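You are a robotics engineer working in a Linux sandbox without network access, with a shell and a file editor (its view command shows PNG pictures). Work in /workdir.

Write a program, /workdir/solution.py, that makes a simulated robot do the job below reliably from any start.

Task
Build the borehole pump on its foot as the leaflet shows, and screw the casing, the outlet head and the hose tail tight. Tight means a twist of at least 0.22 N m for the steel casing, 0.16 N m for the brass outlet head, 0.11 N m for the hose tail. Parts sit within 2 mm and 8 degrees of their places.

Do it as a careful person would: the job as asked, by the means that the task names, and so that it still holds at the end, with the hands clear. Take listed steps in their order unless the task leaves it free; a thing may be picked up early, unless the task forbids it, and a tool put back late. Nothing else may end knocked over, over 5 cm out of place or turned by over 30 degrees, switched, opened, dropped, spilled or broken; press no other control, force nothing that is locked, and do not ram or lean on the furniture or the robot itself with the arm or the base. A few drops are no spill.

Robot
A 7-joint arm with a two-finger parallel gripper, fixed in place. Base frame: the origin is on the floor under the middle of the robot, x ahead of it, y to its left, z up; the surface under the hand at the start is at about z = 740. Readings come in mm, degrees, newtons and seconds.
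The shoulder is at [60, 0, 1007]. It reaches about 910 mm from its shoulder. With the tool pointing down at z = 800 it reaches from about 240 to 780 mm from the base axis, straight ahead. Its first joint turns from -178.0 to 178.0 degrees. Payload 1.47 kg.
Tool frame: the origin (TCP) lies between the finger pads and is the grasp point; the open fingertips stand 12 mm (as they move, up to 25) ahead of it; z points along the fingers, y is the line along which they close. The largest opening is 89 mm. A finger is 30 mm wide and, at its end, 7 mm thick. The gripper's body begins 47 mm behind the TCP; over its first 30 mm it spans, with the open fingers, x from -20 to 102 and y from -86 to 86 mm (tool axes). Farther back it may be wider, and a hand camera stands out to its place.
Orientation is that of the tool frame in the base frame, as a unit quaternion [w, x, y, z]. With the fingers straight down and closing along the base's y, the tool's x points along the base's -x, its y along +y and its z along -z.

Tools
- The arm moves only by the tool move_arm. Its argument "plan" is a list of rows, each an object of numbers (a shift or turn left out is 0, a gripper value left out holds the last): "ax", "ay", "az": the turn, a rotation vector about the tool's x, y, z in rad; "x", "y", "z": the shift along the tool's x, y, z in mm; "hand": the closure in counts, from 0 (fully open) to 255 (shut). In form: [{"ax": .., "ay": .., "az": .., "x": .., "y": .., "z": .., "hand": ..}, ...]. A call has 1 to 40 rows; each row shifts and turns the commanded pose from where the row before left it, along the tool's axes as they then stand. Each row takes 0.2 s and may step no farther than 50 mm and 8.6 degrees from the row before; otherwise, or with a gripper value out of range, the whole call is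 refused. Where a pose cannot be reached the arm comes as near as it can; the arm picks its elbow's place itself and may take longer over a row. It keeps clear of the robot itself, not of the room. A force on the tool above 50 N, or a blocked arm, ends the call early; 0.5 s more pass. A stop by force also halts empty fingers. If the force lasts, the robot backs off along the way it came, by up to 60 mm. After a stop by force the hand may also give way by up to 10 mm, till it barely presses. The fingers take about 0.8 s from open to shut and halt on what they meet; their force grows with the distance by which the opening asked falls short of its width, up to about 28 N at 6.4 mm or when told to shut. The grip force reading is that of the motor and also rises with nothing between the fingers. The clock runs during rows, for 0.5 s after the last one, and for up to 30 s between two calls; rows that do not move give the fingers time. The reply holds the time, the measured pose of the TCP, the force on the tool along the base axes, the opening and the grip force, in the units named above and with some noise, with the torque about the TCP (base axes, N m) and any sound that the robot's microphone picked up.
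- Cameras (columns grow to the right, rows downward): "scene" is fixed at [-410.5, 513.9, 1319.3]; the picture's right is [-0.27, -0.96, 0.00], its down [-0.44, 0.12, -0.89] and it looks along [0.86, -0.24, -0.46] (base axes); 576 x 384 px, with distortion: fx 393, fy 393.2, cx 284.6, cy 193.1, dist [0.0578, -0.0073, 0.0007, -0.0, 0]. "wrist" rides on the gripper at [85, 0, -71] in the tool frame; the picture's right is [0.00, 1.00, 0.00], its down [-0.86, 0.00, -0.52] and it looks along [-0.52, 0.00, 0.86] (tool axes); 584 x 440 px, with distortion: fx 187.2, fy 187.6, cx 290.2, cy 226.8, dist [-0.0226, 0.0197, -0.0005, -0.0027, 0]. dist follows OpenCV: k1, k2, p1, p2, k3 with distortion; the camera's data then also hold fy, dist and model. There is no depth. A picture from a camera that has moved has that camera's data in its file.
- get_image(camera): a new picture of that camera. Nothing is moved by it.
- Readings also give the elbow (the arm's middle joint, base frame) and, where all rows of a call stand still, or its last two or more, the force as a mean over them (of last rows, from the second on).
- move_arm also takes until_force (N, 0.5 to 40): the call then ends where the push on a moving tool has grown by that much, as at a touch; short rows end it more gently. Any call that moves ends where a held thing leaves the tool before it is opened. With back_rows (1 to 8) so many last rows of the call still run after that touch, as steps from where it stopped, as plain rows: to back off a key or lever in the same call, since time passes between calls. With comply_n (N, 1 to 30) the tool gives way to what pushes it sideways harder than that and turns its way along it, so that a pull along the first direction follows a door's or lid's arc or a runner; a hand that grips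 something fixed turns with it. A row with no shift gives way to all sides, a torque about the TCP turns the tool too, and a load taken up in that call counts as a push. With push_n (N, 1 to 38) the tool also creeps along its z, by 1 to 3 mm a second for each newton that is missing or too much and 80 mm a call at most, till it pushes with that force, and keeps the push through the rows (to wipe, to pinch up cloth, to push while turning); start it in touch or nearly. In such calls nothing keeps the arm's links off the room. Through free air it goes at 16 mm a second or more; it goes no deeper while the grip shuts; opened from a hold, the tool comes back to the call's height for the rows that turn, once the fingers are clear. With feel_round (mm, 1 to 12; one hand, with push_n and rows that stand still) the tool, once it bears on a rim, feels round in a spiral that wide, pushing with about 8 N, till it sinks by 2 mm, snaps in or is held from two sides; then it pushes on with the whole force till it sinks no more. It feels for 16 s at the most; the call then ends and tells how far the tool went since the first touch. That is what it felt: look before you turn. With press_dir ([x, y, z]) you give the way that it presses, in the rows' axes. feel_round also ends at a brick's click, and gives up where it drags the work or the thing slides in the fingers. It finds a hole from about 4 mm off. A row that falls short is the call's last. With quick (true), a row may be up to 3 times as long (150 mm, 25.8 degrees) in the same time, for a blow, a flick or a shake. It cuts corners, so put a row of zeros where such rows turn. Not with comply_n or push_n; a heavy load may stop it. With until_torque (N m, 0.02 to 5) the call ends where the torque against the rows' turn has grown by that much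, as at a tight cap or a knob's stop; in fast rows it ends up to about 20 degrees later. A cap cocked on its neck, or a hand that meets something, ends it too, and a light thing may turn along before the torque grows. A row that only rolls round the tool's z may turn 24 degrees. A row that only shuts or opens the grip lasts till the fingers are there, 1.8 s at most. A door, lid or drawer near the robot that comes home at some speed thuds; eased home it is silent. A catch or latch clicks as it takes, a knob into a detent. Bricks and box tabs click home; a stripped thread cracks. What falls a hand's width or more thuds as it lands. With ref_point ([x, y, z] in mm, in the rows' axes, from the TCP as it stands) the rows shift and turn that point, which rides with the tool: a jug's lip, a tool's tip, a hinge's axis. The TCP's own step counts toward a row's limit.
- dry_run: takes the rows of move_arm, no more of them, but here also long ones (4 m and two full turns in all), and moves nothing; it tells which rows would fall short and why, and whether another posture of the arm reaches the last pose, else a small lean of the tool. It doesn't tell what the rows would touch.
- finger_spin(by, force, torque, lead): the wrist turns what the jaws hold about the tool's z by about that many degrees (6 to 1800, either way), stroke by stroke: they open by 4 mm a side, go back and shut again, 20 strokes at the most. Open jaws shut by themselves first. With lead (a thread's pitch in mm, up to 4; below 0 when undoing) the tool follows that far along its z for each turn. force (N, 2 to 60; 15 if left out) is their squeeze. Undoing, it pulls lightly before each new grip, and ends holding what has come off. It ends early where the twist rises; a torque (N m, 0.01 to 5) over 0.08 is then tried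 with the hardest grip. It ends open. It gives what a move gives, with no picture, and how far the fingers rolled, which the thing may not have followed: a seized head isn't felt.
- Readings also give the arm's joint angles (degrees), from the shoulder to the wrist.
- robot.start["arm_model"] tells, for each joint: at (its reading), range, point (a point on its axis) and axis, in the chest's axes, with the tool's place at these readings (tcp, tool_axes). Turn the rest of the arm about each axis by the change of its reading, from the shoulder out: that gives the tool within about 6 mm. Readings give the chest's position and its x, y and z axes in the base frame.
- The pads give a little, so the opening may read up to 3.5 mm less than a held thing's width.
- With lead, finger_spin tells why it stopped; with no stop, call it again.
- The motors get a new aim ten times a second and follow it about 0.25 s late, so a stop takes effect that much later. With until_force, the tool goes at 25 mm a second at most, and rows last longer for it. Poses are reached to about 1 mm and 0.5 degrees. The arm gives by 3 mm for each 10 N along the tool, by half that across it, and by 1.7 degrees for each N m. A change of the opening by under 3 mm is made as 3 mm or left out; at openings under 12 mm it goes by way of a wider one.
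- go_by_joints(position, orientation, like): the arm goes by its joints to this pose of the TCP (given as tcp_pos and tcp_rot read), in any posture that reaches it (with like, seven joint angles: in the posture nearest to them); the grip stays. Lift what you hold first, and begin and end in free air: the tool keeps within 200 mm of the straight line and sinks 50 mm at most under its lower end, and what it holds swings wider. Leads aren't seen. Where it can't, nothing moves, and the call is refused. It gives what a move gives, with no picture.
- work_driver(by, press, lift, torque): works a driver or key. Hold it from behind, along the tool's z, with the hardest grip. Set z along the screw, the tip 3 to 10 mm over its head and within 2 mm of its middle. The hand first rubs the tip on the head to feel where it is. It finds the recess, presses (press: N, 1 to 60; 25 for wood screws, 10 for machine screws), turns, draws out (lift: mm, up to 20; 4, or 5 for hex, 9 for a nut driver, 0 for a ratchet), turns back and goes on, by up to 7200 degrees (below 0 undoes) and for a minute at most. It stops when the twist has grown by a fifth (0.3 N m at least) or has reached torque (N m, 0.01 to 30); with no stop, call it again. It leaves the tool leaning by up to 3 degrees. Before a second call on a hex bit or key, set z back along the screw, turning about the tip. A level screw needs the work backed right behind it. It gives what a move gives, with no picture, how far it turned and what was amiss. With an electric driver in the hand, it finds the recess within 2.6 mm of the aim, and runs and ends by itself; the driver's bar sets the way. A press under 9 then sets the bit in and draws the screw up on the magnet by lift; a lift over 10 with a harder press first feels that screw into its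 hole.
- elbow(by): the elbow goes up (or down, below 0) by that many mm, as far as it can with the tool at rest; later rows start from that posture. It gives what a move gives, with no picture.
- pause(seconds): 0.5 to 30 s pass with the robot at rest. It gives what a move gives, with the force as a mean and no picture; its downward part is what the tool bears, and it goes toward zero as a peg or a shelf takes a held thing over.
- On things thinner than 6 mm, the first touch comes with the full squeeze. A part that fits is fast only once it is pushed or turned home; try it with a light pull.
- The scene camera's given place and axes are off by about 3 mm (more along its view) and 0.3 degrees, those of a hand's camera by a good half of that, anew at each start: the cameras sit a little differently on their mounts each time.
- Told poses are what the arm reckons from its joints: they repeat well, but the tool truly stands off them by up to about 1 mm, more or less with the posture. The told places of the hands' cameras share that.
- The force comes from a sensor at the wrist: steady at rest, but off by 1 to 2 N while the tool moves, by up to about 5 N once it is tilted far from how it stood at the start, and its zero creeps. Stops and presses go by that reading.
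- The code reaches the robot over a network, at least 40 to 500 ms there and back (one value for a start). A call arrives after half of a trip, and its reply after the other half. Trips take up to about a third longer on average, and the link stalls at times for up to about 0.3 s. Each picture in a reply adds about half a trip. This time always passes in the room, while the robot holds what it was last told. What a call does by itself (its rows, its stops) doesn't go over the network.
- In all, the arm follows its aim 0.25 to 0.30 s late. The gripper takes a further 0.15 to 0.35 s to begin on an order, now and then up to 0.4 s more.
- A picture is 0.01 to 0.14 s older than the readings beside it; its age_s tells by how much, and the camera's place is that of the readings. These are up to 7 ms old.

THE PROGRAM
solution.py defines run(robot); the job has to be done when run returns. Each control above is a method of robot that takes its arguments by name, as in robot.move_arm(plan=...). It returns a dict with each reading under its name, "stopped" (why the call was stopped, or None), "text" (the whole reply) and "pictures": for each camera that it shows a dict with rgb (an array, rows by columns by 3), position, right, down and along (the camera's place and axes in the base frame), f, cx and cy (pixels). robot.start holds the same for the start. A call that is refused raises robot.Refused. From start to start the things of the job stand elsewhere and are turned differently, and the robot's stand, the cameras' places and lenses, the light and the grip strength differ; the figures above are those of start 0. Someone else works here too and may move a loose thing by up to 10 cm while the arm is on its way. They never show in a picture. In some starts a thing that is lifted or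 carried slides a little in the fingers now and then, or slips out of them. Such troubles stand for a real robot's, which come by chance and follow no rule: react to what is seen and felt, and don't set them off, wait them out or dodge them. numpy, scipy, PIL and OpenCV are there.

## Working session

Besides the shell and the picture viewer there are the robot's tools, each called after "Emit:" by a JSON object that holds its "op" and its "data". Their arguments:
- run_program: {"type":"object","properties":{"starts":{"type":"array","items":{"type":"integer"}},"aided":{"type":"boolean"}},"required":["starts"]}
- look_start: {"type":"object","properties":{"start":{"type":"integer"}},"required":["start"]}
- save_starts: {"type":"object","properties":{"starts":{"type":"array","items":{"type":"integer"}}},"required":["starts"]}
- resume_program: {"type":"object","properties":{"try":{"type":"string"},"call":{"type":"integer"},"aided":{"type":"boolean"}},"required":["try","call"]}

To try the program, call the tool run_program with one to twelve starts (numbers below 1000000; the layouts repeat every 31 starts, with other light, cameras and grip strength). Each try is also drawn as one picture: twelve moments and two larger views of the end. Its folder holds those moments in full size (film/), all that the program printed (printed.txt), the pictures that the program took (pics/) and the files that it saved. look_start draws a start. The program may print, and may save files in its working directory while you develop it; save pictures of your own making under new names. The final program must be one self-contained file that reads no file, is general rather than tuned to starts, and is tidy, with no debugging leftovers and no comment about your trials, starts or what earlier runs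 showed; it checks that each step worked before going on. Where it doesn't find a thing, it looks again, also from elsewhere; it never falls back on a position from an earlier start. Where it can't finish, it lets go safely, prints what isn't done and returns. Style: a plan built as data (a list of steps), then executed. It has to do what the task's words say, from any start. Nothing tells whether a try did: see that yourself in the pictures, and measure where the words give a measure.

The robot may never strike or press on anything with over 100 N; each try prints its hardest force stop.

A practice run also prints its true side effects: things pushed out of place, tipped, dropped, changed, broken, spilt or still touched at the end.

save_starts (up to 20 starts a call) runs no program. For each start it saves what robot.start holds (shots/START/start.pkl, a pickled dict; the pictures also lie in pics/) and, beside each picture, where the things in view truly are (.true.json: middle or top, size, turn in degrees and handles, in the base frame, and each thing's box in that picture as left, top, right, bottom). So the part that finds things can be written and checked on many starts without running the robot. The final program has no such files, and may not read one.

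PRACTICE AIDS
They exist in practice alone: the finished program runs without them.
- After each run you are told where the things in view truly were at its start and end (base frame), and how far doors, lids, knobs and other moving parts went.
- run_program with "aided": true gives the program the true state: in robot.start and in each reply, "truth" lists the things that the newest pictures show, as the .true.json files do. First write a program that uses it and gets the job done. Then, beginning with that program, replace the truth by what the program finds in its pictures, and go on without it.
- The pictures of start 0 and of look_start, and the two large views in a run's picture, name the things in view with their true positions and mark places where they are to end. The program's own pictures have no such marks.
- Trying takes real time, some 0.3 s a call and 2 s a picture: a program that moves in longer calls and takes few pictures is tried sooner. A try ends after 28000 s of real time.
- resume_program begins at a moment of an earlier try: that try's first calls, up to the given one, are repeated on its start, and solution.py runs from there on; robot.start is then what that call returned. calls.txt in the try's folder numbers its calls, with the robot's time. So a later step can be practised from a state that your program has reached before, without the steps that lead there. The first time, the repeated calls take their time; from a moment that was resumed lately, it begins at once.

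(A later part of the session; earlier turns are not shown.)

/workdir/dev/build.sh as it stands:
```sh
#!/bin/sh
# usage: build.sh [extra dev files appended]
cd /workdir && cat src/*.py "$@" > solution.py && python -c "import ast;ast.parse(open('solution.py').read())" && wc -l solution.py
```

```bash
cd /workdir && cat src/c_vision.py
```

```text
# ---------------------------------------------------------------- pictures

def ramp(value, low, high):
    return np.clip((value - low) / (high - low), 0, 1).astype(np.float32)


def blur(image, sigma):
    return cv2.GaussianBlur(np.asarray(image, np.float32), (0, 0), sigma)


def sample(image, pixels):
    return ndimage.map_coordinates(image, [pixels[..., 1], pixels[..., 0]], order=1, output=np.float32)


def fill(mask, pixels, value=1.0):
    cv2.fillConvexPoly(mask, cv2.convexHull(np.int32(pixels.reshape(-1, 2) * 16)), value, shift=4)


class View:
    """A picture with its camera. Colours are measured against the bench's own, seen at the points `ground`."""

    def __init__(self, picture, ground=np.zeros((0, 3)), hand=(), mount=np.zeros(6)):
        self.told = np.array([picture[name] for name in ("position", "right", "down", "along")], float)
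        self.remount(mount)
        self.focus, self.middle = np.array([picture["f"], picture["fy"]]), np.array([picture["cx"], picture["cy"]])
        self.lens = picture["dist"]
        rgb = blur(picture["rgb"], 0.6)
        self.clear = np.ones(rgb.shape[:2], np.float32)
        for piece in hand:
            fill(self.clear, self.project(piece), 0.0)
        self.clear = cv2.erode(self.clear, np.ones((3, 3)))
        columns, rows = np.int32(self.project(ground[self.sees(ground)])).T
        colour = rgb / (np.median(rgb[rows, columns], axis=0) if len(rows) > 20 else np.median(rgb, axis=(0, 1)))
        self._sort_colours(colour)

    def remount(self, mount):
        """Corrects the told camera by a shift and a turn along its own axes."""
        self.position, self.axes = self.told[0] + mount[:3] @ self.told[1:], turn(mount[3:]).T @ self.told[1:]
        return self

    def _sort_colours(self, colour):
        red, green, blue = np.moveaxis(colour, 2, 0)
        grey = colour.mean(axis=2)
        warm, tint = (red - blue) / (grey + 0.15), (green - (red + blue) / 2) / (grey + 0.15)
        neutral = ramp(np.abs(warm), 0.2, 0.1) * ramp(np.abs(tint), 0.1, 0.05)
        light = np.ones_like(grey)
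        for low in (0.72, 0.8, 0.85):
            plain = (np.abs(warm) < 0.05) & (np.abs(tint) < 0.04) & (grey > low * light) & (grey < 1.25 * light)
            light = (blur(grey * plain, 14) + 0.003) / (blur(plain, 14) + 0.003)
        shade = grey / light
        slope = np.hypot(*np.gradient(shade))
        steel = np.maximum(ramp(np.abs(shade - 0.97), 0.12, 0.3), ramp(blur(slope, 1), 0.025, 0.07))
        self.edges = np.dstack(np.gradient(blur(np.log(grey + 0.1), 0.6)))
        self.edges /= np.maximum(np.linalg.norm(self.edges, axis=2, keepdims=True), 0.05)
        # how surely a pixel has each colour, and a measure of that colour that mixes linearly at edges
        self.likeness = {
            "blue": ramp(warm, -0.1, -0.3),
            "cream": (ramp(warm + 0.045 * ramp(shade, 1.05, 1.3), 0.075, 0.125) * ramp(warm, 0.35, 0.25)
                      * ramp(tint, -0.1, -0.04)),
            "black": ramp(shade, 0.85, 0.68) * neutral,
            "green": ramp(tint, 0.08, 0.22),
            "red": ramp(tint, -0.1, -0.3),
            "brass": (ramp(warm, 0.15, 0.45) * ramp(tint + 0.15 * ramp(shade, 0.4, 0.25), 0.025, 0.06)
                      * ramp(tint, 0.3, 0.2)),
            "steel": steel * neutral,
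            "bench": (ramp(np.abs(blur(warm, 1)), 0.09, 0.05) * ramp(np.abs(tint), 0.08, 0.04)
                      * ramp(shade, 0.55, 0.7) * ramp(grey, 1.42, 1.3)),
        }
        self.contrast = {"blue": blue - red, "cream": grey + 2.5 * np.minimum(red - blue, 0.3), "black": -grey,
                         "green": green - (red + blue) / 2, "red": red - green, "brass": (red + green) / 2 - blue,
                         "steel": -grey, "bright": grey}

    def project(self, points):
        local = (points - self.position) @ self.axes.T
        flat = np.clip(local[..., :2] / np.maximum(local[..., 2:], 1), -2.5, 2.5)
        x, y = flat[..., 0], flat[..., 1]
        k1, k2, p1, p2, _ = self.lens
        square = np.minimum(x * x + y * y, 4.5)
        bulge = 1 + square * (k1 + square * k2) + 2 * (p1 * y + p2 * x)
        return np.stack([x * bulge + p2 * square, y * bulge + p1 * square], -1) * self.focus + self.middle

    def warp(self, image, points):
        """The image at a grid of points in the room."""
        return cv2.remap(image, self.project(points).astype(np.float32), None, cv2.INTER_LINEAR)

    def sees(self, points):
        return sample(self.clear, self.project(points)) > 0.99

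    def is_over(self, point):
        return apart(self.position, point) < 0.9 * (self.position - point)[2]

    def scale(self, point):
        """Pixels for each mm at that point."""
        return self.focus[0] / max((point - self.position) @ self.axes[2], 1)

    def silhouette(self, part, margin=0):
        """Where the part shows its colour, as a mask within a window of the picture, and that window."""
        kind = part.kind
        pixels = self.project(part.rings([*kind.outline, (kind.bore, 0), (kind.bore, kind.height)]))
        size = self.clear.shape[::-1]
        low = np.clip(np.int32(pixels.min(axis=(0, 1))) - margin - 1, 0, np.subtract(size, 1))
        high = np.clip(np.int32(pixels.max(axis=(0, 1))) + margin + 3, low + 1, size)
        fine = (pixels - low) * 3 + 1
        mask, near, far = np.zeros((3, 3 * (high[1] - low[1]), 3 * (high[0] - low[0])), np.float32)
        for section in range(kind.stem, len(kind.outline) - 1):
            fill(mask, fine[section:section + 2])
        if kind.stem and (self.position - part.centre) @ part.axis < 0:
            fill(mask, fine[:2], 0.0)
        if kind.bore:
            fill(near, fine[-1])
            fill(far, fine[-2])
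        mask = cv2.resize(mask * (1 - near * far), tuple(high - low), interpolation=cv2.INTER_AREA)
        return mask, np.s_[low[1]:high[1], low[0]:high[0]]

    def blank(self, part):
        """Takes what the part covers out of all further matching."""
        mask, window = self.silhouette(replace(part, kind=replace(part.kind, stem=False)), margin=3)
        self.clear[window] *= cv2.dilate(mask, np.ones((3, 3))) < 0.3


def evidence(views, part):
    """The area in mm² that the part covers in its own colour, less what it covers in others.

    Steel mirrors the bench, so for it the edges along its outline count too.
    """
    total, steel = 0.0, part.kind.colour == "steel"
    for view in views:
        (mask, window), scale = view.silhouette(part, margin=1), view.scale(part.centre)
        gain = mask * (view.likeness[part.kind.colour][window] - (0.35 if steel else 0.5))
        if steel and min(mask.shape) > 1:
            gain += 8 * scale * np.abs(np.sum(np.dstack(np.gradient(mask)) * view.edges[window], axis=2))
        total += (gain * view.clear[window]).sum() / scale ** 2
    return total


def agreement(views, part):
    """From 0 to 1: the part's colour fills its outline and ends there."""
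    inside, outside = np.full(2, 1e-3), np.full(2, 1e-3)
    for view in views:
        mask, window = view.silhouette(part, margin=5)
        band = (cv2.dilate(mask, np.ones((9, 9))) > 0.5) & (cv2.dilate(mask, np.ones((3, 3))) < 0.5)
        clear, likeness = view.clear[window], view.likeness[part.kind.colour][window]
        inside += (mask * clear * likeness).sum(), (mask * clear).sum()
        outside += (band * clear * likeness).sum(), (band * clear).sum()
    return inside[0] / (inside[1] + 10) - outside[0] / (outside[1] + 10)


def climb(score, start, spread, tries):
    """A random search for the top of score that narrows as it goes; returns the best numbers and their score."""
    numbers, top = np.array(start, float), score(*start)
    steps = np.random.default_rng(0).normal(0, spread, (tries, len(spread)))
    for step in steps * np.geomspace(1, 0.07, tries)[:, None]:
        if (value := score(*(numbers + step))) > top:
            numbers, top = numbers + step, value
    return numbers, top


def tipped(part, shift, swing):
    """The part moved by shift and swung about its middle by a rotation vector."""
    return replace(part, centre=part.centre + shift, axis=turn(swing) @ part.axis)


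def match_pose(views, kind, place, upright=0.07):
    """The pose near place that explains the views best. Another has to beat standing upright by the given share."""
    def lying(place, tilt, towards, tries):
        reach = 5 + kind.height / 15
        found, top = climb(lambda x, y, towards: evidence(views, Part.resting(kind, (x, y), tilt, towards)),
                           (*place[:2], towards), (reach, reach, 15), tries)
        return top, Part.resting(kind, found, tilt, found[2])

    top, part = lying(place, 0, 0, 90)
    margin = 0.07 * abs(top) + 20
    rivals = [lying(part.centre, tilt, towards, 40) for tilt in kind.rests[1:]
              for towards in (range(0, 360, 45) if tilt < 180 else [0])]
    rivals = [lying(rival.centre, rival.tilt, bearing(rival.axis), 300)
              for score, rival in sorted(rivals, key=lambda rival: -rival[0])[:3] if score > top - margin]
    if rivals and max(score for score, _ in rivals) > top + upright * abs(top) + 20:
        top, part = max(rivals, key=lambda rival: rival[0])

    pivots = part.rings([(1, 0)], CIRCLE[[0, 6]])[0] - part.at(0)

    def propped(*change):
        moved = tipped(part, change[:3], change[3:] @ pivots)
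        return replace(moved, centre=moved.centre + max(0, TABLE - moved.lowest) * UP)

    change, free_top = climb(lambda *change: evidence(views, propped(*change)), np.zeros(5), (3, 3, 6, 12, 12), 200)
    return propped(*change) if free_top > top + margin else part


def fit_rims(view, part, reach, rise=0.3, swing=np.zeros(3)):
    """Fits the part's rims to the edges in one picture.

    The part may be off by reach across, by about rise in height and by about the rotation vector swing.
    Returns the part and the share of its surest rim that lies on an edge.
    """
    count = len(FINE_CIRCLE)
    corners = np.array([[rim[:2]] * count for rim in part.rims], float)
    sides = np.repeat([rim[2] for rim in part.rims], count)
    for ring, points, (_, _, _, *low) in zip(corners, part.rings(corners, FINE_CIRCLE), part.rims):
        if low:   # where the wall shows, the outline runs along its lower edge
            ring[np.sum((points - points.mean(axis=0)) * (view.position - points), axis=1) > 0, 1] = low
    image, slack = view.contrast[part.kind.colour], np.array([reach, reach, rise, 1.0])

    def pixels(change):
        return view.project(tipped(part, change[:3], change[3] * swing).rings(corners, FINE_CIRCLE)).reshape(-1, 2)

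    def edges(points):
        """How clearly the colour falls off across the rim at these pixels, and whether they are in sight."""
        visible = np.minimum(sample(view.clear, points + outward), sample(view.clear, points - outward)) > 0.99
        drop = visible * (sample(image, points - outward) - sample(image, points + outward))
        return np.where(sides == EITHER, np.abs(drop), sides * drop), visible

    rim = pixels(np.zeros(4)).reshape(-1, count, 2)
    outward = (rim - rim.mean(axis=1, keepdims=True)).reshape(-1, 2)
    outward /= np.linalg.norm(outward, axis=1, keepdims=True)
    steps = np.linspace(-reach, reach, 2 * int(reach * view.scale(part.centre)) + 3)
    shifts = grid(steps, steps, [0]).reshape(-1, 1, 3)
    drops, _ = edges(view.project(part.rings(corners, FINE_CIRCLE).reshape(-1, 3) + shifts))
    change = np.r_[shifts[np.tanh(drops / 0.3).sum(axis=1).argmax(), 0], 0]
    for span in (3.5, 2.5, 1.5, 1.5):
        rim, steps = pixels(change), np.arange(-span, span + 0.01, 0.25)[:, None]
        drops, visible = edges(rim + steps[..., None] * outward)
        weight = np.maximum(drops, 0).astype(float) ** 8 * np.exp(-(steps / span) ** 2) + 1e-30
        found = (weight * steps).sum(axis=0) / weight.sum(axis=0)
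        visible = visible[np.abs(steps - found).argmin(axis=0), np.arange(len(found))]
        trust = visible * ramp(drops.max(axis=0), 0.02, 0.08)
        slopes = np.stack([100 * ((pixels(change + step / 100) - rim) * outward).sum(axis=1)
                           for step in np.diag(slack)], axis=1)
        share = change / slack
        for tolerance in np.array([2, 1, 0.6, 0.5, 0.5]) * span:
            misses = found - slopes @ (share - change / slack)
            weighted = slopes.T * trust / (1 + (misses / tolerance) ** 2) ** 2
            share = share + np.linalg.solve(weighted @ slopes + np.eye(4), weighted @ misses - share)
        change = share * slack
    on_edge = (np.abs(misses) < 0.7) & (trust > 0.5)
    return tipped(part, change[:3], change[3] * swing), on_edge[:count].sum() / (visible[:count].sum() + 5)


def ring_values(view, image, part, radius, height):
    """The image all round the upright part."""
    return sample(image, view.project(part.at(height) + radius * FINE_CIRCLE))


def hex_corner(view, impeller):
    """The bearing of a corner of the impeller's hexagonal bore."""
    dark = sum(ring_values(view, view.contrast["black"], impeller, radius, IMPELLER.height) for radius in (5.3, 5.8))
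    return float(-np.degrees(np.angle(np.fft.rfft(dark)[6])) / 6)


def mark_ratio(view, part):
    mark, image = part.kind.mark, view.contrast[part.kind.colour]
    first, second = (np.abs(np.fft.rfft(ring_values(view, image, replace(part, axis=UP), *ring)))
                     for ring in (mark.circle, mark.against))
    return first[mark.spokes] / (second[0] + 1e-6)


def on_end(views, part):
    """The part standing on one of its ends near where it is thought to be, if its rims show there; else None."""
    kind, shares, ends = part.kind, [], []
    centre = part.centre if part.on_end and not part.stands else Part.resting(kind, part.centre).centre
    for axis in (UP, -UP) if kind.under else (UP,):
        guess = Part(kind, centre, axis)
        fits = [fit_rims(view, guess, reach=6, rise=0.3 if guess.stands else 2) for view in views]
        fits = sorted(fits, key=lambda fit: -fit[1])[:2]
        shares.append(np.mean([share for _, share in fits]))
        ends.append(replace(guess, centre=np.mean([fitted.centre for fitted, _ in fits], axis=0)))
    if max(shares) < 0.5:
        return None
    if not kind.mark:
        return ends[np.argmax([share + 0.1 * (end.axis @ part.axis) for share, end in zip(shares, ends)])]
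    ratios = [mark_ratio(view, ends[np.argmax(shares)]) for view in views if view.is_over(centre)]
    if not ratios:   # the mark only shows from well above
        return ends[int(part.axis[2] < 0)]
    return ends[np.abs(np.median(ratios) - (kind.mark.upright, kind.mark.upside_down)).argmin()]


def label_way_up(views, casing):
    """The standing casing, turned over if the teal band of its label shows under the middle."""
    upright, teal = replace(casing, axis=UP), 0.0
    for view in views:
        high, low = upright.rings(((CASING.radius, 101), (CASING.radius, 44)), FINE_CIRCLE)
        seen = view.sees(high) & view.sees(low) & (np.sum((view.position - high) * FINE_CIRCLE, axis=1) > 30)
        change = sample(view.contrast["blue"], view.project(high)) - sample(view.contrast["blue"], view.project(low))
        teal += change[seen & (np.abs(change) > 0.15)].sum()
    return replace(casing, axis=np.sign(teal) * UP) if abs(teal) > 0.8 else casing


def confirm(view, part):
    """The part as a last look shows it, or None if it is not there."""
    if part.on_end and view.is_over(part.centre + part.kind.height / 2 * UP):
        return on_end([view], part)
    return part if evidence([view], part) > 0 else None


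def sight_foot(view):
    """How likely the view shows the foot within reach, a brass or shining body on a dark plate, and where."""
    points = grid(np.arange(100, 950, 3), np.arange(-750, 750, 3), [TABLE + 5])[:, :, 0]
    grey = 100 * view.warp(view.contrast["bright"], points)
    shade = grey / (cv2.medianBlur(np.uint8(np.minimum(grey, 255)), 61) + 1.0)
    dark = ramp(shade, 0.92, 0.8) * ramp(shade, 0.4, 0.5) * view.warp(view.clear, points)
    body = np.maximum(view.likeness["brass"], ramp(view.contrast["bright"], 1.3, 1.5)) * view.clear
    body = view.warp(body, points + 45 * UP)
    spots = ramp(cv2.blur(body, (13, 13)) - cv2.blur(body, (35, 35)), 0.1, 0.5)
    patch, plates = grid(np.arange(-90, 91, 3), np.arange(-90, 91, 3), [0])[:, :, 0], []
    for facing in range(0, 180, 10):
        beyond = np.maximum(np.abs(patch @ heading(facing)) - 38, np.abs(patch @ heading(facing + 90)) - 60)
        inside, outside = (beyond < 0) & (np.linalg.norm(patch, axis=2) > 35), (beyond > 3) & (beyond < 16)
        plates.append(cv2.filter2D(dark, -1, inside / inside.sum() - outside / outside.sum()))
    out = np.linalg.norm((points - SHOULDER)[..., :2], axis=2)
    score = spots * np.max(plates, axis=0) * ((out > 280) & (out < 850))
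    return float(score.max()), points[np.unravel_index(score.argmax(), score.shape)]


def bright_disc(view, point, radius, reach):
    """The middle of a bright level disc within reach of point."""
    disc = Part(Kind("disc", "bright", ((radius, 0),), ((radius, 0, INSIDE),), ()), point, UP)
    disc, share = fit_rims(view, disc, reach, rise=20)
    if share < 0.4:
        raise Trouble("the foot's bolts and shaft do not show where they should")
    return disc.centre + (disc.centre - view.position) * (point[2] - disc.centre[2]) / (disc.centre - view.position)[2]


def foot_marks(foot, facing):
    """The heads of the two bolts and the tip of the shaft."""
    across = 50 * heading(facing + 90)
    return at_height(foot, TABLE) + np.array([7.5 * UP + across, 7.5 * UP - across, SHAFT_TIP * UP])


def measure_foot(view, place):
    """The foot's place and the way it faces, from a picture taken about straight over it."""
    place = bright_disc(view, at_height(place, TABLE + 50), 27.3, 10)
    ring = sample(view.contrast["bright"], view.project(at_height(place, TABLE + 10) + 50 * FINE_CIRCLE))
    facing = 5 * ndimage.gaussian_filter1d(np.minimum(ring[:36], ring[36:]), 1, mode="wrap").argmax() + 90
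    left, right = (bright_disc(view, mark, 8.5, 5) for mark in foot_marks(place, facing)[:2])
    if abs(apart(left, right) - 100) > 6:
        raise Trouble("what looked like the foot has no bolts")
    place = (left + right) / 2
    outward = bearing(place - SHOULDER)
    return place, outward + wrap(bearing(left - right) - 90 - outward, 180)


def calibrate(views, foot, facing):
    """The foot's place and facing and the camera's mount, from pictures over the foot with the hand turned about."""
    pixels = [view.project(np.array([bright_disc(view, mark, radius, 6) for mark, radius in
                                     zip(foot_marks(foot, facing), (8.5, 8.5, 2.7))])) for view in views]

    def misses(numbers):
        marks, mount = foot_marks(numbers[:2], numbers[2]), numbers[3:]
        return np.r_[np.ravel([view.remount(mount).project(marks) for view in views]) - np.ravel(pixels),
                     0.2 * mount / (1.5, 1.5, 4, 0.2, 0.2, 0.2)]

    fit = least_squares(misses, np.r_[foot[:2], facing, np.zeros(6)])
    if np.abs(fit.fun).max() > 0.8:
        raise Trouble("the pictures of the foot do not agree")
    return at_height(fit.x, TABLE), fit.x[2], fit.x[3:]
```

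```bash
cd /workdir && cat src/d_bench.py
```

```text
# ---------------------------------------------------------------- the bench

CELL = 2.0
GRID = grid(np.arange(-520, 480, CELL), np.arange(-700, 700, CELL))
U, V = GRID[..., 0], GRID[..., 1]
LEAFLET_WIDTH = 426.0
LEAFLET_PROFILE = ((-4, 0), (171, 265), (231, 0))   # from the side: (how far behind its lower edge, height)
ASKEW = range(-6, 7)                                # how far it may be turned against the foot


def disc(radius):
    return cv2.getStructuringElement(cv2.MORPH_ELLIPSE, (2 * round(radius / CELL) + 1,) * 2)


def from_above(views, points, colour):
    """For each view: how much a grid of points shows a colour, and where it is seen."""
    both = np.array([view.warp(np.dstack([view.likeness[colour], view.clear]), points) for view in views])
    return both[..., 0], np.float32(both[..., 1] > 0.99)


def peaks(score, points, spacing):
    """Yields the highest values of a map with their points, no two of them nearer than spacing."""
    while True:
        peak = np.unravel_index(score.argmax(), score.shape)
        yield score[peak], points[peak]
        score = np.where(np.linalg.norm(points - points[peak], axis=2) < spacing, -np.inf, score)


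def largest_patch(mask):
    labels, _ = ndimage.label(mask)
    return labels == np.bincount(labels.ravel(), weights=mask.ravel()).argmax()


class Bench:
    """What stands on the bench, in a frame at the pump's foot: u away from the robot and v to the left."""

    def __init__(self, foot, facing):
        self.foot, self.facing = at_height(foot, TABLE), facing
        self.ahead = np.array([heading(facing), heading(facing + 90)])
        self.ground = self.point(grid(np.arange(-200, 150, 12), np.arange(-420, 380, 12))).reshape(-1, 3)
        self.built = FOOT_TOP   # the height of the pump's body so far
        self.parts = []
        self.top = np.zeros(U.shape, bool)           # where the bench top is
        self.fixed = np.zeros(U.shape, np.float32)   # the heights of all that is neither part nor pump
        self.leaflet = None                          # its corners
        self.backdrop = None                         # the heights of the leaflet and of the wall behind it
        self.keep_free = np.zeros((0, 3))            # points that the arm needs for the step in hand

    def add_to_pump(self, step):
        self.built = max(self.built, step.seat + step.kind.height)
        self.keep_free = np.zeros((0, 3))

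    def point(self, uv, height=0.0):
        return self.foot + np.asarray(uv) @ self.ahead + height * UP

    def cells(self, points):
        index = np.rint(((points - self.foot) @ self.ahead.T - GRID[0, 0]) / CELL).astype(int)
        return np.clip(index[..., 0], 0, U.shape[0] - 1), np.clip(index[..., 1], 0, U.shape[1] - 1)

    def on_pump(self, kind, height):
        """A part upright on the pump's axis with its lower end at that height."""
        return Part(kind, self.foot + (height + kind.height / 2) * UP, UP)

    def of_kind(self, kind):
        return [part for part in self.parts if part.kind is kind]

    def burdens(self, part):
        """The other parts that lie on this one or lean on it."""
        return [other for other in self.parts if other is not part and not other.stands
                and part.touches(other.surface(), 2) and other.centre[2] > part.centre[2] - 3]

    def heights(self, parts, built):
        """A map of heights over the bench, with these loose parts and the pump built that high (0: left out)."""
        heights, radii = self.fixed.copy(), np.hypot(U, V)
        for within, height in (((np.abs(U) < 39) & (np.abs(V) < 61), 7), (np.hypot(U, np.abs(V) - 50) < 10, 14),
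                               (radii < 36, 28), (radii < 29, built), (radii < 7, SHAFT_TIP)) if built else ():
            heights[within] = np.maximum(heights[within], height)
        for part in parts:
            points = part.surface()
            np.maximum.at(heights, self.cells(points), points[:, 2] - TABLE)
        return heights

    def blank_fixtures(self, views, above=0.0):
        """Takes the pump and the leaflet out of the views, as far as they stand over that height."""
        bodies = [self.point(grid((-41, 41), (-63, 63)), 6),
                  self.foot + np.linspace(33 * CIRCLE, 33 * CIRCLE + (self.built + 3) * UP, 20),
                  self.foot + np.linspace(9 * CIRCLE, 9 * CIRCLE + (SHAFT_TIP + 3) * UP, 20),
                  np.linspace(self.leaflet[:, None], self.leaflet[None], 20)]
        for points in (body[body[..., 2] > TABLE + above - 1] for body in bodies):
            for view in views if len(points) else ():
                fill(view.clear, view.project(points), 0.0)

    def take_stock(self, views, wanted):
        """Finds the loose parts of the kinds in the list `wanted`, and maps all else that stands about."""
        if self.leaflet is None:
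            self._find_leaflet(views)
        plain = self._plain(views)[0]
        front = U[plain.sum(axis=1) > 150].min()
        room = (U > front) & (self.backdrop == 0)
        self.top = room & (cv2.morphologyEx(np.uint8(plain), cv2.MORPH_CLOSE, np.ones((45, 45))) > 0)
        self.parts = []
        if CASING in wanted and (casing := self._find_standing_casing(views, room)):
            self._note(views, casing)
        self.blank_fixtures(views)
        for kind in (POPPET, GUIDE, SCREEN, HEAD, IMPELLER, DIFFUSER, CASING, TAIL):
            for part in islice(self._find(views, kind, self.top), wanted.count(kind) - len(self.of_kind(kind))):
                self._note(views, part)
        plain, seen = self._plain(views)
        for part in self.parts:
            plain[self.cells(part.surface(1))] = True
        clutter = cv2.morphologyEx(np.uint8(seen & ~plain & (U > front + 8)), cv2.MORPH_OPEN, disc(6))
        tallest = CASING.height if CASING in wanted and not self.of_kind(CASING) else 50
        self.fixed = np.float32(np.maximum(tallest * clutter, self.backdrop))

    def find_again(self, views, part):
        """Replaces a part by what close views show near its place; returns that, or None."""
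        self.parts.remove(part)
        near = np.linalg.norm(self.point(GRID) - at_height(part.centre, TABLE), axis=2) < 130
        found = self._find_standing_casing(views, near & (self.backdrop == 0)) if part.kind is CASING else None
        self.blank_fixtures(views)
        for view, other in product(views, self.parts):
            if other.kind is part.kind or part.kind.colour == "steel":
                view.blank(other)
        if found is None:
            found = next(self._find(views, part.kind, near & self.top), None)
            if found is None or found.on_end:
                found = on_end(views, found or part) or found and match_pose(views, part.kind, found.centre, upright=0)
        if found is None:
            return None
        turned = replace(found, axis=-found.axis)
        if part.kind.drum and (not found.on_end or part.kind is CASING) and turned.axis @ part.axis > 0.5:
            found = turned   # its ends look alike, so it is taken to point as it did before
        self.parts.append(label_way_up(views, found) if part.kind is CASING and found.on_end else found)
        return self.parts[-1]

    def free_places(self):
        """The most open places within easy reach."""
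        points, free = self.point(GRID), self.top & (self.heights(self.parts, self.built) == 0)
        free[self.cells(self.keep_free[self.keep_free[:, 2] < TABLE + CASING.height + 20])] = False
        space = CELL * cv2.distanceTransform(np.uint8(free), cv2.DIST_L2, 5)
        reach = np.linalg.norm((points - SHOULDER)[..., :2], axis=2)
        score = np.minimum(space, 90) - 0.3 * np.maximum(np.abs(reach - 540) - 70, 0) - np.hypot(U, V) / 50
        return [place for _, place in islice(peaks(score, points, 50), 5)]

    def _note(self, views, part):
        self.parts.append(part)
        for view in views:
            view.blank(part)

    def _plain(self, views):
        """Where the bare bench shows, and where anything does."""
        bench, seen = from_above(views, self.point(GRID), "bench")
        plain = cv2.morphologyEx(np.uint8((bench * seen).max(axis=0) > 0.5), cv2.MORPH_OPEN, disc(4))
        return largest_patch(plain), seen.max(axis=0) > 0

    def _find_leaflet(self, views):
        """The leaflet leans back from its lower edge, and hides a wide strip of the bench behind the foot."""
        bench, seen = from_above(views, self.point(GRID), "bench")
        hidden = ((1 - bench) * seen).sum(axis=0) / (seen.sum(axis=0) + 0.01)
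        patch, scores = grid(np.arange(-50, 51, CELL), np.arange(-250, 251, CELL), [0])[:, :, 0], []
        for askew in ASKEW:
            back, side = patch @ heading(askew), np.abs(patch @ heading(askew + 90)) - LEAFLET_WIDTH / 2
            inside = (back > 0) & (back < 24) & (side < 0)
            outside = (np.abs(back) < 24) & (side < 12) & ~inside
            scores.append(cv2.filter2D(hidden, -1, inside / inside.sum() - outside / outside.sum()))
        scores = np.array(scores) * ((U > 60) & (U < 300) & (np.abs(V) < 200))
        if scores.max() < 0.35:
            raise Trouble("the leaflet is not in sight")
        askew, *cell = np.unravel_index(scores.argmax(), scores.shape)
        edge, way = self.point(GRID[tuple(cell)]), self.facing + ASKEW[askew]
        axes, half = np.array([heading(way), heading(way + 90), UP]), LEAFLET_WIDTH / 2 + 3
        self.leaflet = edge + np.array([(back, y, z) for y in (-half, half) for back, z in LEAFLET_PROFILE]) @ axes
        back, side, _ = np.moveaxis((self.point(GRID) - edge) @ axes.T, 2, 0)
        sheet = np.interp(back, *np.transpose(LEAFLET_PROFILE[:2])) + 8
        self.backdrop = np.maximum(sheet * ((back > -4) & (np.abs(side) < half)),
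                                   600 * (U > GRID[tuple(cell)][0] + LEAFLET_PROFILE[-1][0]))

    def _find_standing_casing(self, views, within):
        """The casing's side has the bench's colour, but its dark mouth shows from everywhere."""
        self.blank_fixtures(views, above=CASING.height - 15)
        dark, seen = from_above(views, self.point(GRID, CASING.height), "black")
        mouth, around = disc(20) / disc(20).sum(), disc(40) - np.pad(disc(30), 5)
        scores = [np.where(cv2.erode(visible, disc(8)), cv2.filter2D(image, -1, mouth)
                           - cv2.filter2D(image, -1, around / around.sum()), 9) for image, visible in zip(dark, seen)]
        score = np.min(scores, axis=0) * (np.sum(np.less(scores, 9), axis=0) > 1) * within
        casings = (on_end(views, Part.resting(CASING, place))
                   for value, place in islice(peaks(blur(score, 1), self.point(GRID), 40), 3) if value > 0.3)
        return next(filter(None, casings), None)

    def _find(self, views, kind, within):
        """Yields parts of a kind. Many an edge looks like steel, so there the best of several matches comes first."""
        matches = self._matches(views, kind, within)
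        if kind.colour == "steel":
            matches = sorted(islice(matches, 4), key=lambda match: -match[0])
        return (part for _, part in matches)

    def _matches(self, views, kind, within):
        """Yields (score, part) for the places where a patch of the kind's colour and size has bench round it."""
        points = self.point(GRID[::2, ::2], min(kind.height / 2, kind.radius))
        (colour, seen), (bench, _) = from_above(views, points, kind.colour), from_above(views, points, "bench")

        def mean(images, size):
            box = (round(kind.radius * size / (4 * CELL)) * 2 + 1,) * 2
            return cv2.blur((images * seen).sum(axis=0), box) / (cv2.blur(seen.sum(axis=0), box) + 0.3)

        spots = (mean(colour, 1.8) - mean(colour, 4.5)) * ramp(mean(bench, 4.5), 0.1, 0.4) * within[::2, ::2]
        misses = 0
        while misses < 4 and spots.max() > 0.05:
            peak = np.unravel_index(spots.argmax(), spots.shape)
            nearest = sorted(views, key=lambda view: (not view.sees(points[peak][None])[0],
                                                      apart(view.position, points[peak])))[:4]
            part = match_pose(nearest, kind, points[peak])
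            for centre in (points[peak], part.centre):
                spots[np.linalg.norm((points - centre)[..., :2], axis=2) < kind.radius + 8] = 0
            if (fit := agreement(nearest, part)) > (0.25 if kind.colour == "steel" else 0.45):
                yield fit * evidence(nearest, part), part
            else:
                misses += 1
```

```bash
cd /workdir && dev/build.sh && awk 'length>120' solution.py | wc -l && grep -n -i "truth\|pickle\|open(\|imwrite\|\.save\|_trace\|debug\|start [0-9]\|trial" solution.py; python -m pyflakes solution.py 2>&1 | head; md5sum solution.py; cp solution.py tmp/solution_046.py
```

```text
1748 solution.py
0
python3.13: No module named pyflakes
dce0fe0ff9688c665d0f01cfbf86af83  solution.py
```

Emit:
{"op": "run_program", "data": {"starts": [324,325,326,327,328,329,330,331,332,333,334,353], "aided": false}}

```text
start 324: the program ran to its end; ended at 1076 s after 449 calls; force stops 0; side effects: none; picture: runs/046_start324/film.png
truly, at the start (base frame, mm): blue intake screen middle [611.0, 415.0, 751.0], turned 177.0 degrees; cream impeller middle [390.0, 412.0, 746.0], turned 136.0 degrees; black diffuser middle [525.0, 226.0, 751.0], turned -32.0 degrees; cream impeller middle [221.0, 489.0, 746.0], turned 135.0 degrees; black diffuser middle [681.0, 86.0, 751.0], turned 130.0 degrees; cream impeller middle [485.0, 558.0, 746.0], turned -3.0 degrees; black diffuser middle [508.0, 101.0, 751.0], turned 175.0 degrees; cream impeller middle [334.0, 472.0, 746.0], turned 38.0 degrees; black diffuser middle [423.0, 263.0, 751.0], turned -176.0 degrees; cream impeller middle [370.0, 656.0, 746.0], turned 41.0 degrees; black diffuser middle [534.0, 478.0, 751.0], turned -135.0 degrees; green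 shaft guide middle [638.0, 167.0, 755.0], turned 122.0 degrees; red poppet middle [239.0, 559.0, 755.0], turned -67.0 degrees; steel casing middle [847.0, 195.0, 812.0], turned -176.0 degrees; brass outlet head middle [740.0, 176.0, 758.0], turned 55.0 degrees; hose tail middle [359.0, 310.0, 763.0], turned -18.0 degrees
truly, at the end (base frame, mm): blue intake screen middle [516.0, 360.0, 779.0], turned 148.0 degrees; steel casing middle [516.0, 361.0, 864.0], turned -150.0 degrees; brass outlet head middle [516.0, 361.0, 948.0], turned 99.0 degrees; hose tail middle [516.0, 361.0, 980.0], turned -23.0 degrees; leaflet middle [703.0, 547.0, 873.0], turned -45.0 degrees; small drilled block middle [371.0, 562.0, 751.0], turned -45.0 degrees
The pump is built, and its three threads are tight.

start 325: the program ran to its end; ended at 1495 s after 608 calls; force stops 0; side effects: none; picture: runs/046_start325/film.png
truly, at the start (base frame, mm): blue intake screen middle [311.0, 688.0, 751.0], turned -62.0 degrees; cream impeller middle [189.0, 480.0, 746.0], turned 135.0 degrees; black diffuser middle [380.0, 215.0, 751.0], turned -158.0 degrees; cream impeller middle [212.0, 545.0, 746.0], turned -20.0 degrees; black diffuser middle [595.0, 297.0, 751.0], turned 146.0 degrees; cream impeller middle [343.0, 497.0, 746.0], turned 5.0 degrees; black diffuser middle [604.0, 171.0, 751.0], turned -93.0 degrees; cream impeller middle [287.0, 449.0, 746.0], turned -126.0 degrees; black diffuser middle [503.0, 142.0, 751.0], turned -112.0 degrees; cream impeller middle [425.0, 479.0, 746.0], turned -62.0 degrees; black diffuser middle [502.0, 436.0, 751.0], turned 31.0 degrees; green shaft guide middle [297.0, 285.0, 755.0], turned 101.0 degrees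; red poppet middle [499.0, 345.0, 755.0], turned -124.0 degrees; steel casing middle [491.0, 263.0, 812.0], turned 163.0 degrees; brass outlet head middle [746.0, 199.0, 758.0], turned 166.0 degrees; hose tail middle [378.0, 334.0, 763.0], turned -119.0 degrees
truly, at the end (base frame, mm): blue intake screen middle [411.0, 396.0, 779.0], turned -83.0 degrees; steel casing middle [410.0, 396.0, 864.0], turned -172.0 degrees; brass outlet head middle [410.0, 396.0, 948.0], turned -143.0 degrees; hose tail middle [410.0, 396.0, 980.0], turned -99.0 degrees; leaflet middle [587.0, 562.0, 873.0], turned -43.0 degrees; small drilled block middle [265.0, 598.0, 751.0], turned -45.0 degrees
Trouble fitting the impeller: the fingers did not close on the impeller
The pump is built, and its three threads are tight.

start 326: the program ran to its end; ended at 1556 s after 636 calls; force stops 0; side effects: none; picture: runs/046_start326/film.png
truly, at the start (base frame, mm): blue intake screen middle [499.0, 374.0, 751.0], turned 55.0 degrees; cream impeller middle [593.0, 264.0, 746.0], turned -135.0 degrees; black diffuser middle [312.0, 365.0, 751.0], turned 107.0 degrees; cream impeller middle [433.0, 612.0, 746.0], turned 171.0 degrees; black diffuser middle [475.0, 80.0, 751.0], turned -89.0 degrees; cream impeller middle [241.0, 259.0, 746.0], turned -9.0 degrees; black diffuser middle [575.0, 32.0, 751.0], turned -99.0 degrees; cream impeller middle [398.0, 321.0, 746.0], turned 130.0 degrees; black diffuser middle [320.0, 223.0, 751.0], turned 2.0 degrees; cream impeller middle [545.0, 154.0, 746.0], turned 118.0 degrees; black diffuser middle [641.0, -54.0, 751.0], turned 38.0 degrees; green shaft guide middle [862.0, 220.0, 755.0], turned 158.0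 degrees; red poppet middle [220.0, 461.0, 755.0], turned -79.0 degrees; steel casing middle [780.0, 58.0, 812.0], turned -13.0 degrees; brass outlet head middle [693.0, 115.0, 758.0], turned -99.0 degrees; hose tail middle [179.0, 370.0, 763.0], turned 18.0 degrees
truly, at the end (base frame, mm): blue intake screen middle [480.0, 255.0, 779.0], turned 72.0 degrees; steel casing middle [481.0, 255.0, 864.0], turned 10.0 degrees; brass outlet head middle [481.0, 255.0, 948.0], turned -69.0 degrees; hose tail middle [481.0, 255.0, 980.0], turned 10.0 degrees; leaflet middle [676.0, 425.0, 873.0], turned -43.0 degrees; small drilled block middle [336.0, 456.0, 751.0], turned -45.0 degrees
Trouble fitting the shaft guide: stopped in row 6: the held thing left the tool; the commanded pose is now the measured one
Trouble fitting the hose tail: the fingers did not close on the hose tail
The pump is built, and its three threads are tight.

start 327: the program ran to its end; ended at 1320 s after 527 calls; force stops 0; side effects: none; picture: runs/046_start327/film.png
truly, at the start (base frame, mm): blue intake screen middle [477.0, 510.0, 751.0], turned -133.0 degrees; cream impeller middle [392.0, 334.0, 746.0], turned -92.0 degrees; black diffuser middle [287.0, 371.0, 751.0], turned 123.0 degrees; cream impeller middle [210.0, 525.0, 746.0], turned 95.0 degrees; black diffuser middle [690.0, 303.0, 751.0], turned 44.0 degrees; cream impeller middle [261.0, 574.0, 746.0], turned -143.0 degrees; black diffuser middle [647.0, 360.0, 751.0], turned -144.0 degrees; cream impeller middle [492.0, 275.0, 746.0], turned -88.0 degrees; black diffuser middle [613.0, 35.0, 751.0], turned 38.0 degrees; cream impeller middle [460.0, 660.0, 746.0], turned 123.0 degrees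; black diffuser middle [412.0, 234.0, 751.0], turned -169.0 degrees; green shaft guide middle [575.0, 227.0, 755.0], turned -22.0 degrees; red poppet middle [334.0, 427.0, 755.0], turned 107.0 degrees; steel casing middle [899.0, 291.0, 812.0], turned 42.0 degrees; brass outlet head middle [870.0, 131.0, 758.0], turned 26.0 degrees; hose tail middle [549.0, 473.0, 763.0], turned -127.0 degrees
truly, at the end (base frame, mm): blue intake screen middle [517.0, 361.0, 779.0], turned -178.0 degrees; steel casing middle [516.0, 361.0, 864.0], turned 100.0 degrees; brass outlet head middle [516.0, 361.0, 948.0], turned 54.0 degrees; hose tail middle [516.0, 361.0, 980.0], turned -112.0 degrees; leaflet middle [721.0, 522.0, 873.0], turned -44.0 degrees; small drilled block middle [371.0, 562.0, 751.0], turned -45.0 degrees
Trouble fitting the impeller: stopped in row 7: the held thing left the tool; the commanded pose is now the measured one
The pump is built, and its three threads are tight.

start 328: the program ran to its end; ended at 1508 s after 573 calls; force stops 0; side effects: none; picture: runs/046_start328/film.png
truly, at the start (base frame, mm): blue intake screen middle [400.0, 421.0, 751.0], turned -98.0 degrees; cream impeller middle [429.0, 131.0, 746.0], turned 74.0 degrees; black diffuser middle [614.0, 272.0, 751.0], turned -92.0 degrees; cream impeller middle [304.0, 335.0, 745.0], turned -64.0 degrees; black diffuser middle [486.0, 81.0, 751.0], turned 137.0 degrees; cream impeller middle [501.0, 332.0, 746.0], turned -106.0 degrees; black diffuser middle [838.0, 273.0, 751.0], turned -141.0 degrees; cream impeller middle [373.0, 535.0, 746.0], turned -39.0 degrees; black diffuser middle [822.0, 134.0, 751.0], turned -134.0 degrees; cream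 impeller middle [384.0, 200.0, 746.0], turned -129.0 degrees; black diffuser middle [565.0, -14.0, 751.0], turned -63.0 degrees; green shaft guide middle [645.0, 18.0, 755.0], turned -138.0 degrees; red poppet middle [224.0, 275.0, 755.0], turned 93.0 degrees; steel casing middle [697.0, 132.0, 812.0], turned -48.0 degrees; brass outlet head middle [610.0, 151.0, 758.0], turned -45.0 degrees; hose tail middle [332.0, 350.0, 751.0], turned 51.0 degrees
truly, at the end (base frame, mm): blue intake screen middle [446.0, 290.0, 779.0], turned -161.0 degrees; steel casing middle [445.0, 290.0, 864.0], turned -2.0 degrees; brass outlet head middle [445.0, 290.0, 948.0], turned -15.0 degrees; hose tail middle [445.0, 290.0, 980.0], turned 29.0 degrees; leaflet middle [632.0, 476.0, 873.0], turned -45.0 degrees; small drilled block middle [301.0, 491.0, 751.0], turned -45.0 degrees
The pump is built, and its three threads are tight.

start 329: the program ran to its end; ended at 1059 s after 417 calls; force stops 0; side effects: none; picture: runs/046_start329/film.png
truly, at the start (base frame, mm): blue intake screen middle [572.0, 383.0, 751.0], turned 35.0 degrees; cream impeller middle [436.0, 236.0, 746.0], turned 63.0 degrees; black diffuser middle [385.0, 170.0, 751.0], turned 33.0 degrees; cream impeller middle [331.0, 233.0, 746.0], turned -43.0 degrees; black diffuser middle [833.0, 50.0, 751.0], turned -176.0 degrees; cream impeller middle [576.0, 160.0, 746.0], turned -157.0 degrees; black diffuser middle [715.0, 78.0, 751.0], turned -23.0 degrees; cream impeller middle [346.0, 355.0, 746.0], turned 114.0 degrees; black diffuser middle [629.0, 98.0, 751.0], turned 138.0 degrees; cream impeller middle [422.0, 325.0, 746.0], turned -171.0 degrees; black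 diffuser middle [617.0, 301.0, 751.0], turned -170.0 degrees; green shaft guide middle [702.0, 214.0, 755.0], turned 170.0 degrees; red poppet middle [445.0, 547.0, 755.0], turned 65.0 degrees; steel casing middle [571.0, 7.0, 812.0], turned -13.0 degrees; brass outlet head middle [494.0, 126.0, 758.0], turned -52.0 degrees; hose tail middle [313.0, 457.0, 763.0], turned 109.0 degrees
truly, at the end (base frame, mm): blue intake screen middle [551.0, 254.0, 779.0], turned 36.0 degrees; steel casing middle [552.0, 255.0, 864.0], turned 20.0 degrees; brass outlet head middle [552.0, 255.0, 948.0], turned -38.0 degrees; hose tail middle [552.0, 255.0, 980.0], turned 70.0 degrees; leaflet middle [736.0, 442.0, 873.0], turned -46.0 degrees; small drilled block middle [407.0, 456.0, 751.0], turned -45.0 degrees
The pump is built, and its three threads are tight.

start 330: the program ran to its end; ended at 1294 s after 535 calls; force stops 0; side effects: none; picture: runs/046_start330/film.png
truly, at the start (base frame, mm): blue intake screen middle [619.0, -160.0, 751.0], turned 99.0 degrees; cream impeller middle [397.0, 2.0, 746.0], turned -94.0 degrees; black diffuser middle [382.0, -325.0, 751.0], turned 89.0 degrees; cream impeller middle [432.0, -196.0, 746.0], turned -50.0 degrees; black diffuser middle [415.0, -405.0, 751.0], turned 176.0 degrees; cream impeller middle [738.0, 124.0, 746.0], turned -27.0 degrees; black diffuser middle [338.0, -192.0, 751.0], turned -11.0 degrees; cream impeller middle [360.0, -114.0, 746.0], turned 165.0 degrees; black diffuser middle [482.0, -318.0, 751.0], turned 89.0 degrees; cream impeller middle [391.0, 149.0, 746.0], turned 111.0 degrees; black diffuser middle [713.0, -433.0, 751.0], turned -10.0 degrees; green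 shaft guide middle [539.0, -471.0, 755.0], turned -169.0 degrees; red poppet middle [405.0, -29.0, 758.0], turned 30.0 degrees; steel casing middle [560.0, -566.0, 812.0], turned 61.0 degrees; brass outlet head middle [597.0, -283.0, 758.0], turned 10.0 degrees; hose tail middle [487.0, 65.0, 763.0], turned -62.0 degrees
truly, at the end (base frame, mm): blue intake screen middle [520.0, -160.0, 779.0], turned 130.0 degrees; steel casing middle [520.0, -160.0, 864.0], turned 106.0 degrees; brass outlet head middle [520.0, -160.0, 948.0], turned 25.0 degrees; hose tail middle [520.0, -160.0, 980.0], turned -87.0 degrees; leaflet middle [774.0, -161.0, 873.0], turned -90.0 degrees; small drilled block middle [560.0, 85.0, 751.0], turned -90.0 degrees
Trouble fitting the diffuser: the fingers did not close on the diffuser
The pump is built, and its three threads are tight.

start 331: the program ran to its end; ended at 1363 s after 506 calls; force stops 0; side effects: none; picture: runs/046_start331/film.png
truly, at the start (base frame, mm): blue intake screen middle [576.0, 423.0, 751.0], turned -133.0 degrees; cream impeller middle [420.0, 668.0, 746.0], turned -7.0 degrees; black diffuser middle [475.0, 220.0, 751.0], turned -118.0 degrees; cream impeller middle [329.0, 460.0, 746.0], turned 45.0 degrees; black diffuser middle [685.0, 168.0, 751.0], turned 155.0 degrees; cream impeller middle [465.0, 447.0, 746.0], turned -180.0 degrees; black diffuser middle [320.0, 287.0, 751.0], turned 83.0 degrees; cream impeller middle [393.0, 377.0, 746.0], turned 41.0 degrees; black diffuser middle [611.0, 222.0, 751.0], turned -19.0 degrees; cream impeller middle [239.0, 480.0, 746.0], turned -55.0 degrees; black diffuser middle [796.0, 67.0, 751.0], turned -166.0 degrees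; green shaft guide middle [505.0, 109.0, 755.0], turned -6.0 degrees; red poppet middle [308.0, 398.0, 755.0], turned 49.0 degrees; steel casing middle [745.0, 267.0, 812.0], turned -24.0 degrees; brass outlet head middle [616.0, 29.0, 758.0], turned 35.0 degrees; hose tail middle [503.0, 535.0, 763.0], turned -7.0 degrees
truly, at the end (base frame, mm): blue intake screen middle [551.0, 325.0, 779.0], turned -99.0 degrees; steel casing middle [552.0, 325.0, 864.0], turned -18.0 degrees; brass outlet head middle [552.0, 325.0, 948.0], turned 71.0 degrees; hose tail middle [552.0, 325.0, 980.0], turned -48.0 degrees; leaflet middle [711.0, 525.0, 873.0], turned -46.0 degrees; small drilled block middle [407.0, 527.0, 751.0], turned -45.0 degrees
Trouble fitting the impeller: the fingers did not close on the impeller
The pump is built, and its three threads are tight.

start 332: the program ran to its end; ended at 1068 s after 424 calls; force stops 0; side effects: none; picture: runs/046_start332/film.png
truly, at the start (base frame, mm): blue intake screen middle [354.0, 341.0, 751.0], turned 118.0 degrees; cream impeller middle [365.0, 215.0, 746.0], turned 144.0 degrees; black diffuser middle [584.0, 71.0, 751.0], turned 149.0 degrees; cream impeller middle [239.0, 312.0, 746.0], turned 150.0 degrees; black diffuser middle [394.0, 121.0, 751.0], turned 168.0 degrees; cream impeller middle [510.0, 521.0, 746.0], turned -33.0 degrees; black diffuser middle [554.0, -32.0, 751.0], turned -63.0 degrees; cream impeller middle [290.0, 446.0, 746.0], turned 63.0 degrees; black diffuser middle [685.0, 79.0, 751.0], turned -30.0 degrees; cream impeller middle [467.0, 186.0, 746.0], turned -57.0 degrees; black diffuser middle [882.0, 51.0, 751.0], turned 11.0 degrees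; green shaft guide middle [639.0, 167.0, 755.0], turned -96.0 degrees; red poppet middle [513.0, 383.0, 755.0], turned -166.0 degrees; steel casing middle [610.0, 325.0, 812.0], turned -26.0 degrees; brass outlet head middle [701.0, -85.0, 758.0], turned -130.0 degrees; hose tail middle [453.0, 264.0, 763.0], turned -93.0 degrees
truly, at the end (base frame, mm): blue intake screen middle [551.0, 255.0, 779.0], turned 96.0 degrees; steel casing middle [552.0, 255.0, 864.0], turned 8.0 degrees; brass outlet head middle [552.0, 255.0, 948.0], turned -87.0 degrees; hose tail middle [552.0, 255.0, 980.0], turned -97.0 degrees; leaflet middle [777.0, 376.0, 873.0], turned -44.0 degrees; small drilled block middle [407.0, 456.0, 751.0], turned -45.0 degrees
The pump is built, and its three threads are tight.

start 333: the program ran to its end; ended at 1083 s after 425 calls; force stops 0; side effects: none; picture: runs/046_start333/film.png
truly, at the start (base frame, mm): blue intake screen middle [671.0, 285.0, 751.0], turned -79.0 degrees; cream impeller middle [590.0, 333.0, 746.0], turned 180.0 degrees; black diffuser middle [623.0, -67.0, 751.0], turned 106.0 degrees; cream impeller middle [659.0, 207.0, 746.0], turned 110.0 degrees; black diffuser middle [543.0, 24.0, 751.0], turned -80.0 degrees; cream impeller middle [474.0, 536.0, 746.0], turned 92.0 degrees; black diffuser middle [671.0, 20.0, 751.0], turned -92.0 degrees; cream impeller middle [510.0, 257.0, 746.0], turned -46.0 degrees; black diffuser middle [410.0, -109.0, 751.0], turned -18.0 degrees; cream impeller middle [420.0, 95.0, 746.0], turned -148.0 degrees; black diffuser middle [404.0, 288.0, 751.0], turned 154.0 degrees; green shaft guide middle [484.0, -58.0, 755.0], turned -174.0 degrees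; red poppet middle [480.0, 376.0, 755.0], turned 106.0 degrees; steel casing middle [771.0, -75.0, 812.0], turned 147.0 degrees; brass outlet head middle [605.0, -232.0, 758.0], turned -166.0 degrees; hose tail middle [387.0, 432.0, 763.0], turned -109.0 degrees
truly, at the end (base frame, mm): blue intake screen middle [570.0, 190.0, 779.0], turned -73.0 degrees; steel casing middle [570.0, 190.0, 864.0], turned 166.0 degrees; brass outlet head middle [570.0, 190.0, 948.0], turned -116.0 degrees; hose tail middle [570.0, 190.0, 980.0], turned -133.0 degrees; leaflet middle [825.0, 193.0, 873.0], turned -91.0 degrees; small drilled block middle [610.0, 435.0, 751.0], turned -90.0 degrees
The pump is built, and its three threads are tight.

start 334: the program ran to its end; ended at 1138 s after 467 calls; force stops 0; side effects: none; picture: runs/046_start334/film.png
truly, at the start (base frame, mm): blue intake screen middle [545.0, 412.0, 751.0], turned 31.0 degrees; cream impeller middle [513.0, 158.0, 746.0], turned -13.0 degrees; black diffuser middle [687.0, -34.0, 751.0], turned -20.0 degrees; cream impeller middle [485.0, 327.0, 746.0], turned -125.0 degrees; black diffuser middle [536.0, 68.0, 751.0], turned -112.0 degrees; cream impeller middle [321.0, 294.0, 746.0], turned 70.0 degrees; black diffuser middle [767.0, 58.0, 751.0], turned -42.0 degrees; cream impeller middle [326.0, 512.0, 746.0], turned 105.0 degrees; black diffuser middle [631.0, 319.0, 751.0], turned 24.0 degrees; cream impeller middle [387.0, 260.0, 746.0], turned -91.0 degrees; black diffuser middle [656.0, 238.0, 751.0], turned -40.0 degrees; green shaft guide middle [621.0, 102.0, 755.0], turned 126.0 degrees; red poppet middle [434.0, 202.0, 755.0], turned -161.0 degrees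; steel casing middle [913.0, 226.0, 812.0], turned 116.0 degrees; brass outlet head middle [700.0, 165.0, 758.0], turned -7.0 degrees; hose tail middle [416.0, 321.0, 763.0], turned -150.0 degrees
truly, at the end (base frame, mm): blue intake screen middle [551.0, 254.0, 779.0], turned 28.0 degrees; steel casing middle [552.0, 255.0, 864.0], turned 163.0 degrees; brass outlet head middle [552.0, 255.0, 948.0], turned 11.0 degrees; hose tail middle [552.0, 255.0, 980.0], turned -163.0 degrees; leaflet middle [725.0, 446.0, 873.0], turned -44.0 degrees; small drilled block middle [407.0, 456.0, 751.0], turned -45.0 degrees
The pump is built, and its three threads are tight.

start 353: the program ran to its end; ended at 1069 s after 415 calls; force stops 0; side effects: none; picture: runs/046_start353/film.png
truly, at the start (base frame, mm): blue intake screen middle [483.0, 491.0, 751.0], turned -44.0 degrees; cream impeller middle [310.0, 255.0, 746.0], turned 133.0 degrees; black diffuser middle [422.0, 252.0, 751.0], turned 48.0 degrees; cream impeller middle [265.0, 408.0, 746.0], turned 40.0 degrees; black diffuser middle [601.0, 240.0, 751.0], turned 7.0 degrees; cream impeller middle [204.0, 439.0, 746.0], turned 100.0 degrees; black diffuser middle [563.0, 108.0, 751.0], turned 171.0 degrees; cream impeller middle [534.0, 446.0, 746.0], turned -43.0 degrees; black diffuser middle [367.0, 308.0, 751.0], turned -62.0 degrees; cream impeller middle [644.0, 310.0, 746.0], turned 79.0 degrees; black diffuser middle [499.0, 188.0, 751.0], turned -106.0 degrees; green shaft guide middle [658.0, 38.0, 755.0], turned -143.0 degrees; red poppet middle [354.0, 420.0, 755.0], turned -76.0 degrees; steel casing middle [578.0, 392.0, 812.0], turned -145.0 degrees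; brass outlet head middle [729.0, 148.0, 758.0], turned 56.0 degrees; hose tail middle [412.0, 385.0, 763.0], turned -105.0 degrees
truly, at the end (base frame, mm): blue intake screen middle [480.0, 325.0, 779.0], turned -46.0 degrees; steel casing middle [481.0, 325.0, 864.0], turned -108.0 degrees; brass outlet head middle [481.0, 325.0, 948.0], turned 98.0 degrees; hose tail middle [481.0, 325.0, 980.0], turned -109.0 degrees; leaflet middle [670.0, 512.0, 873.0], turned -45.0 degrees; small drilled block middle [336.0, 527.0, 751.0], turned -45.0 degrees
The pump is built, and its three threads are tight.
```

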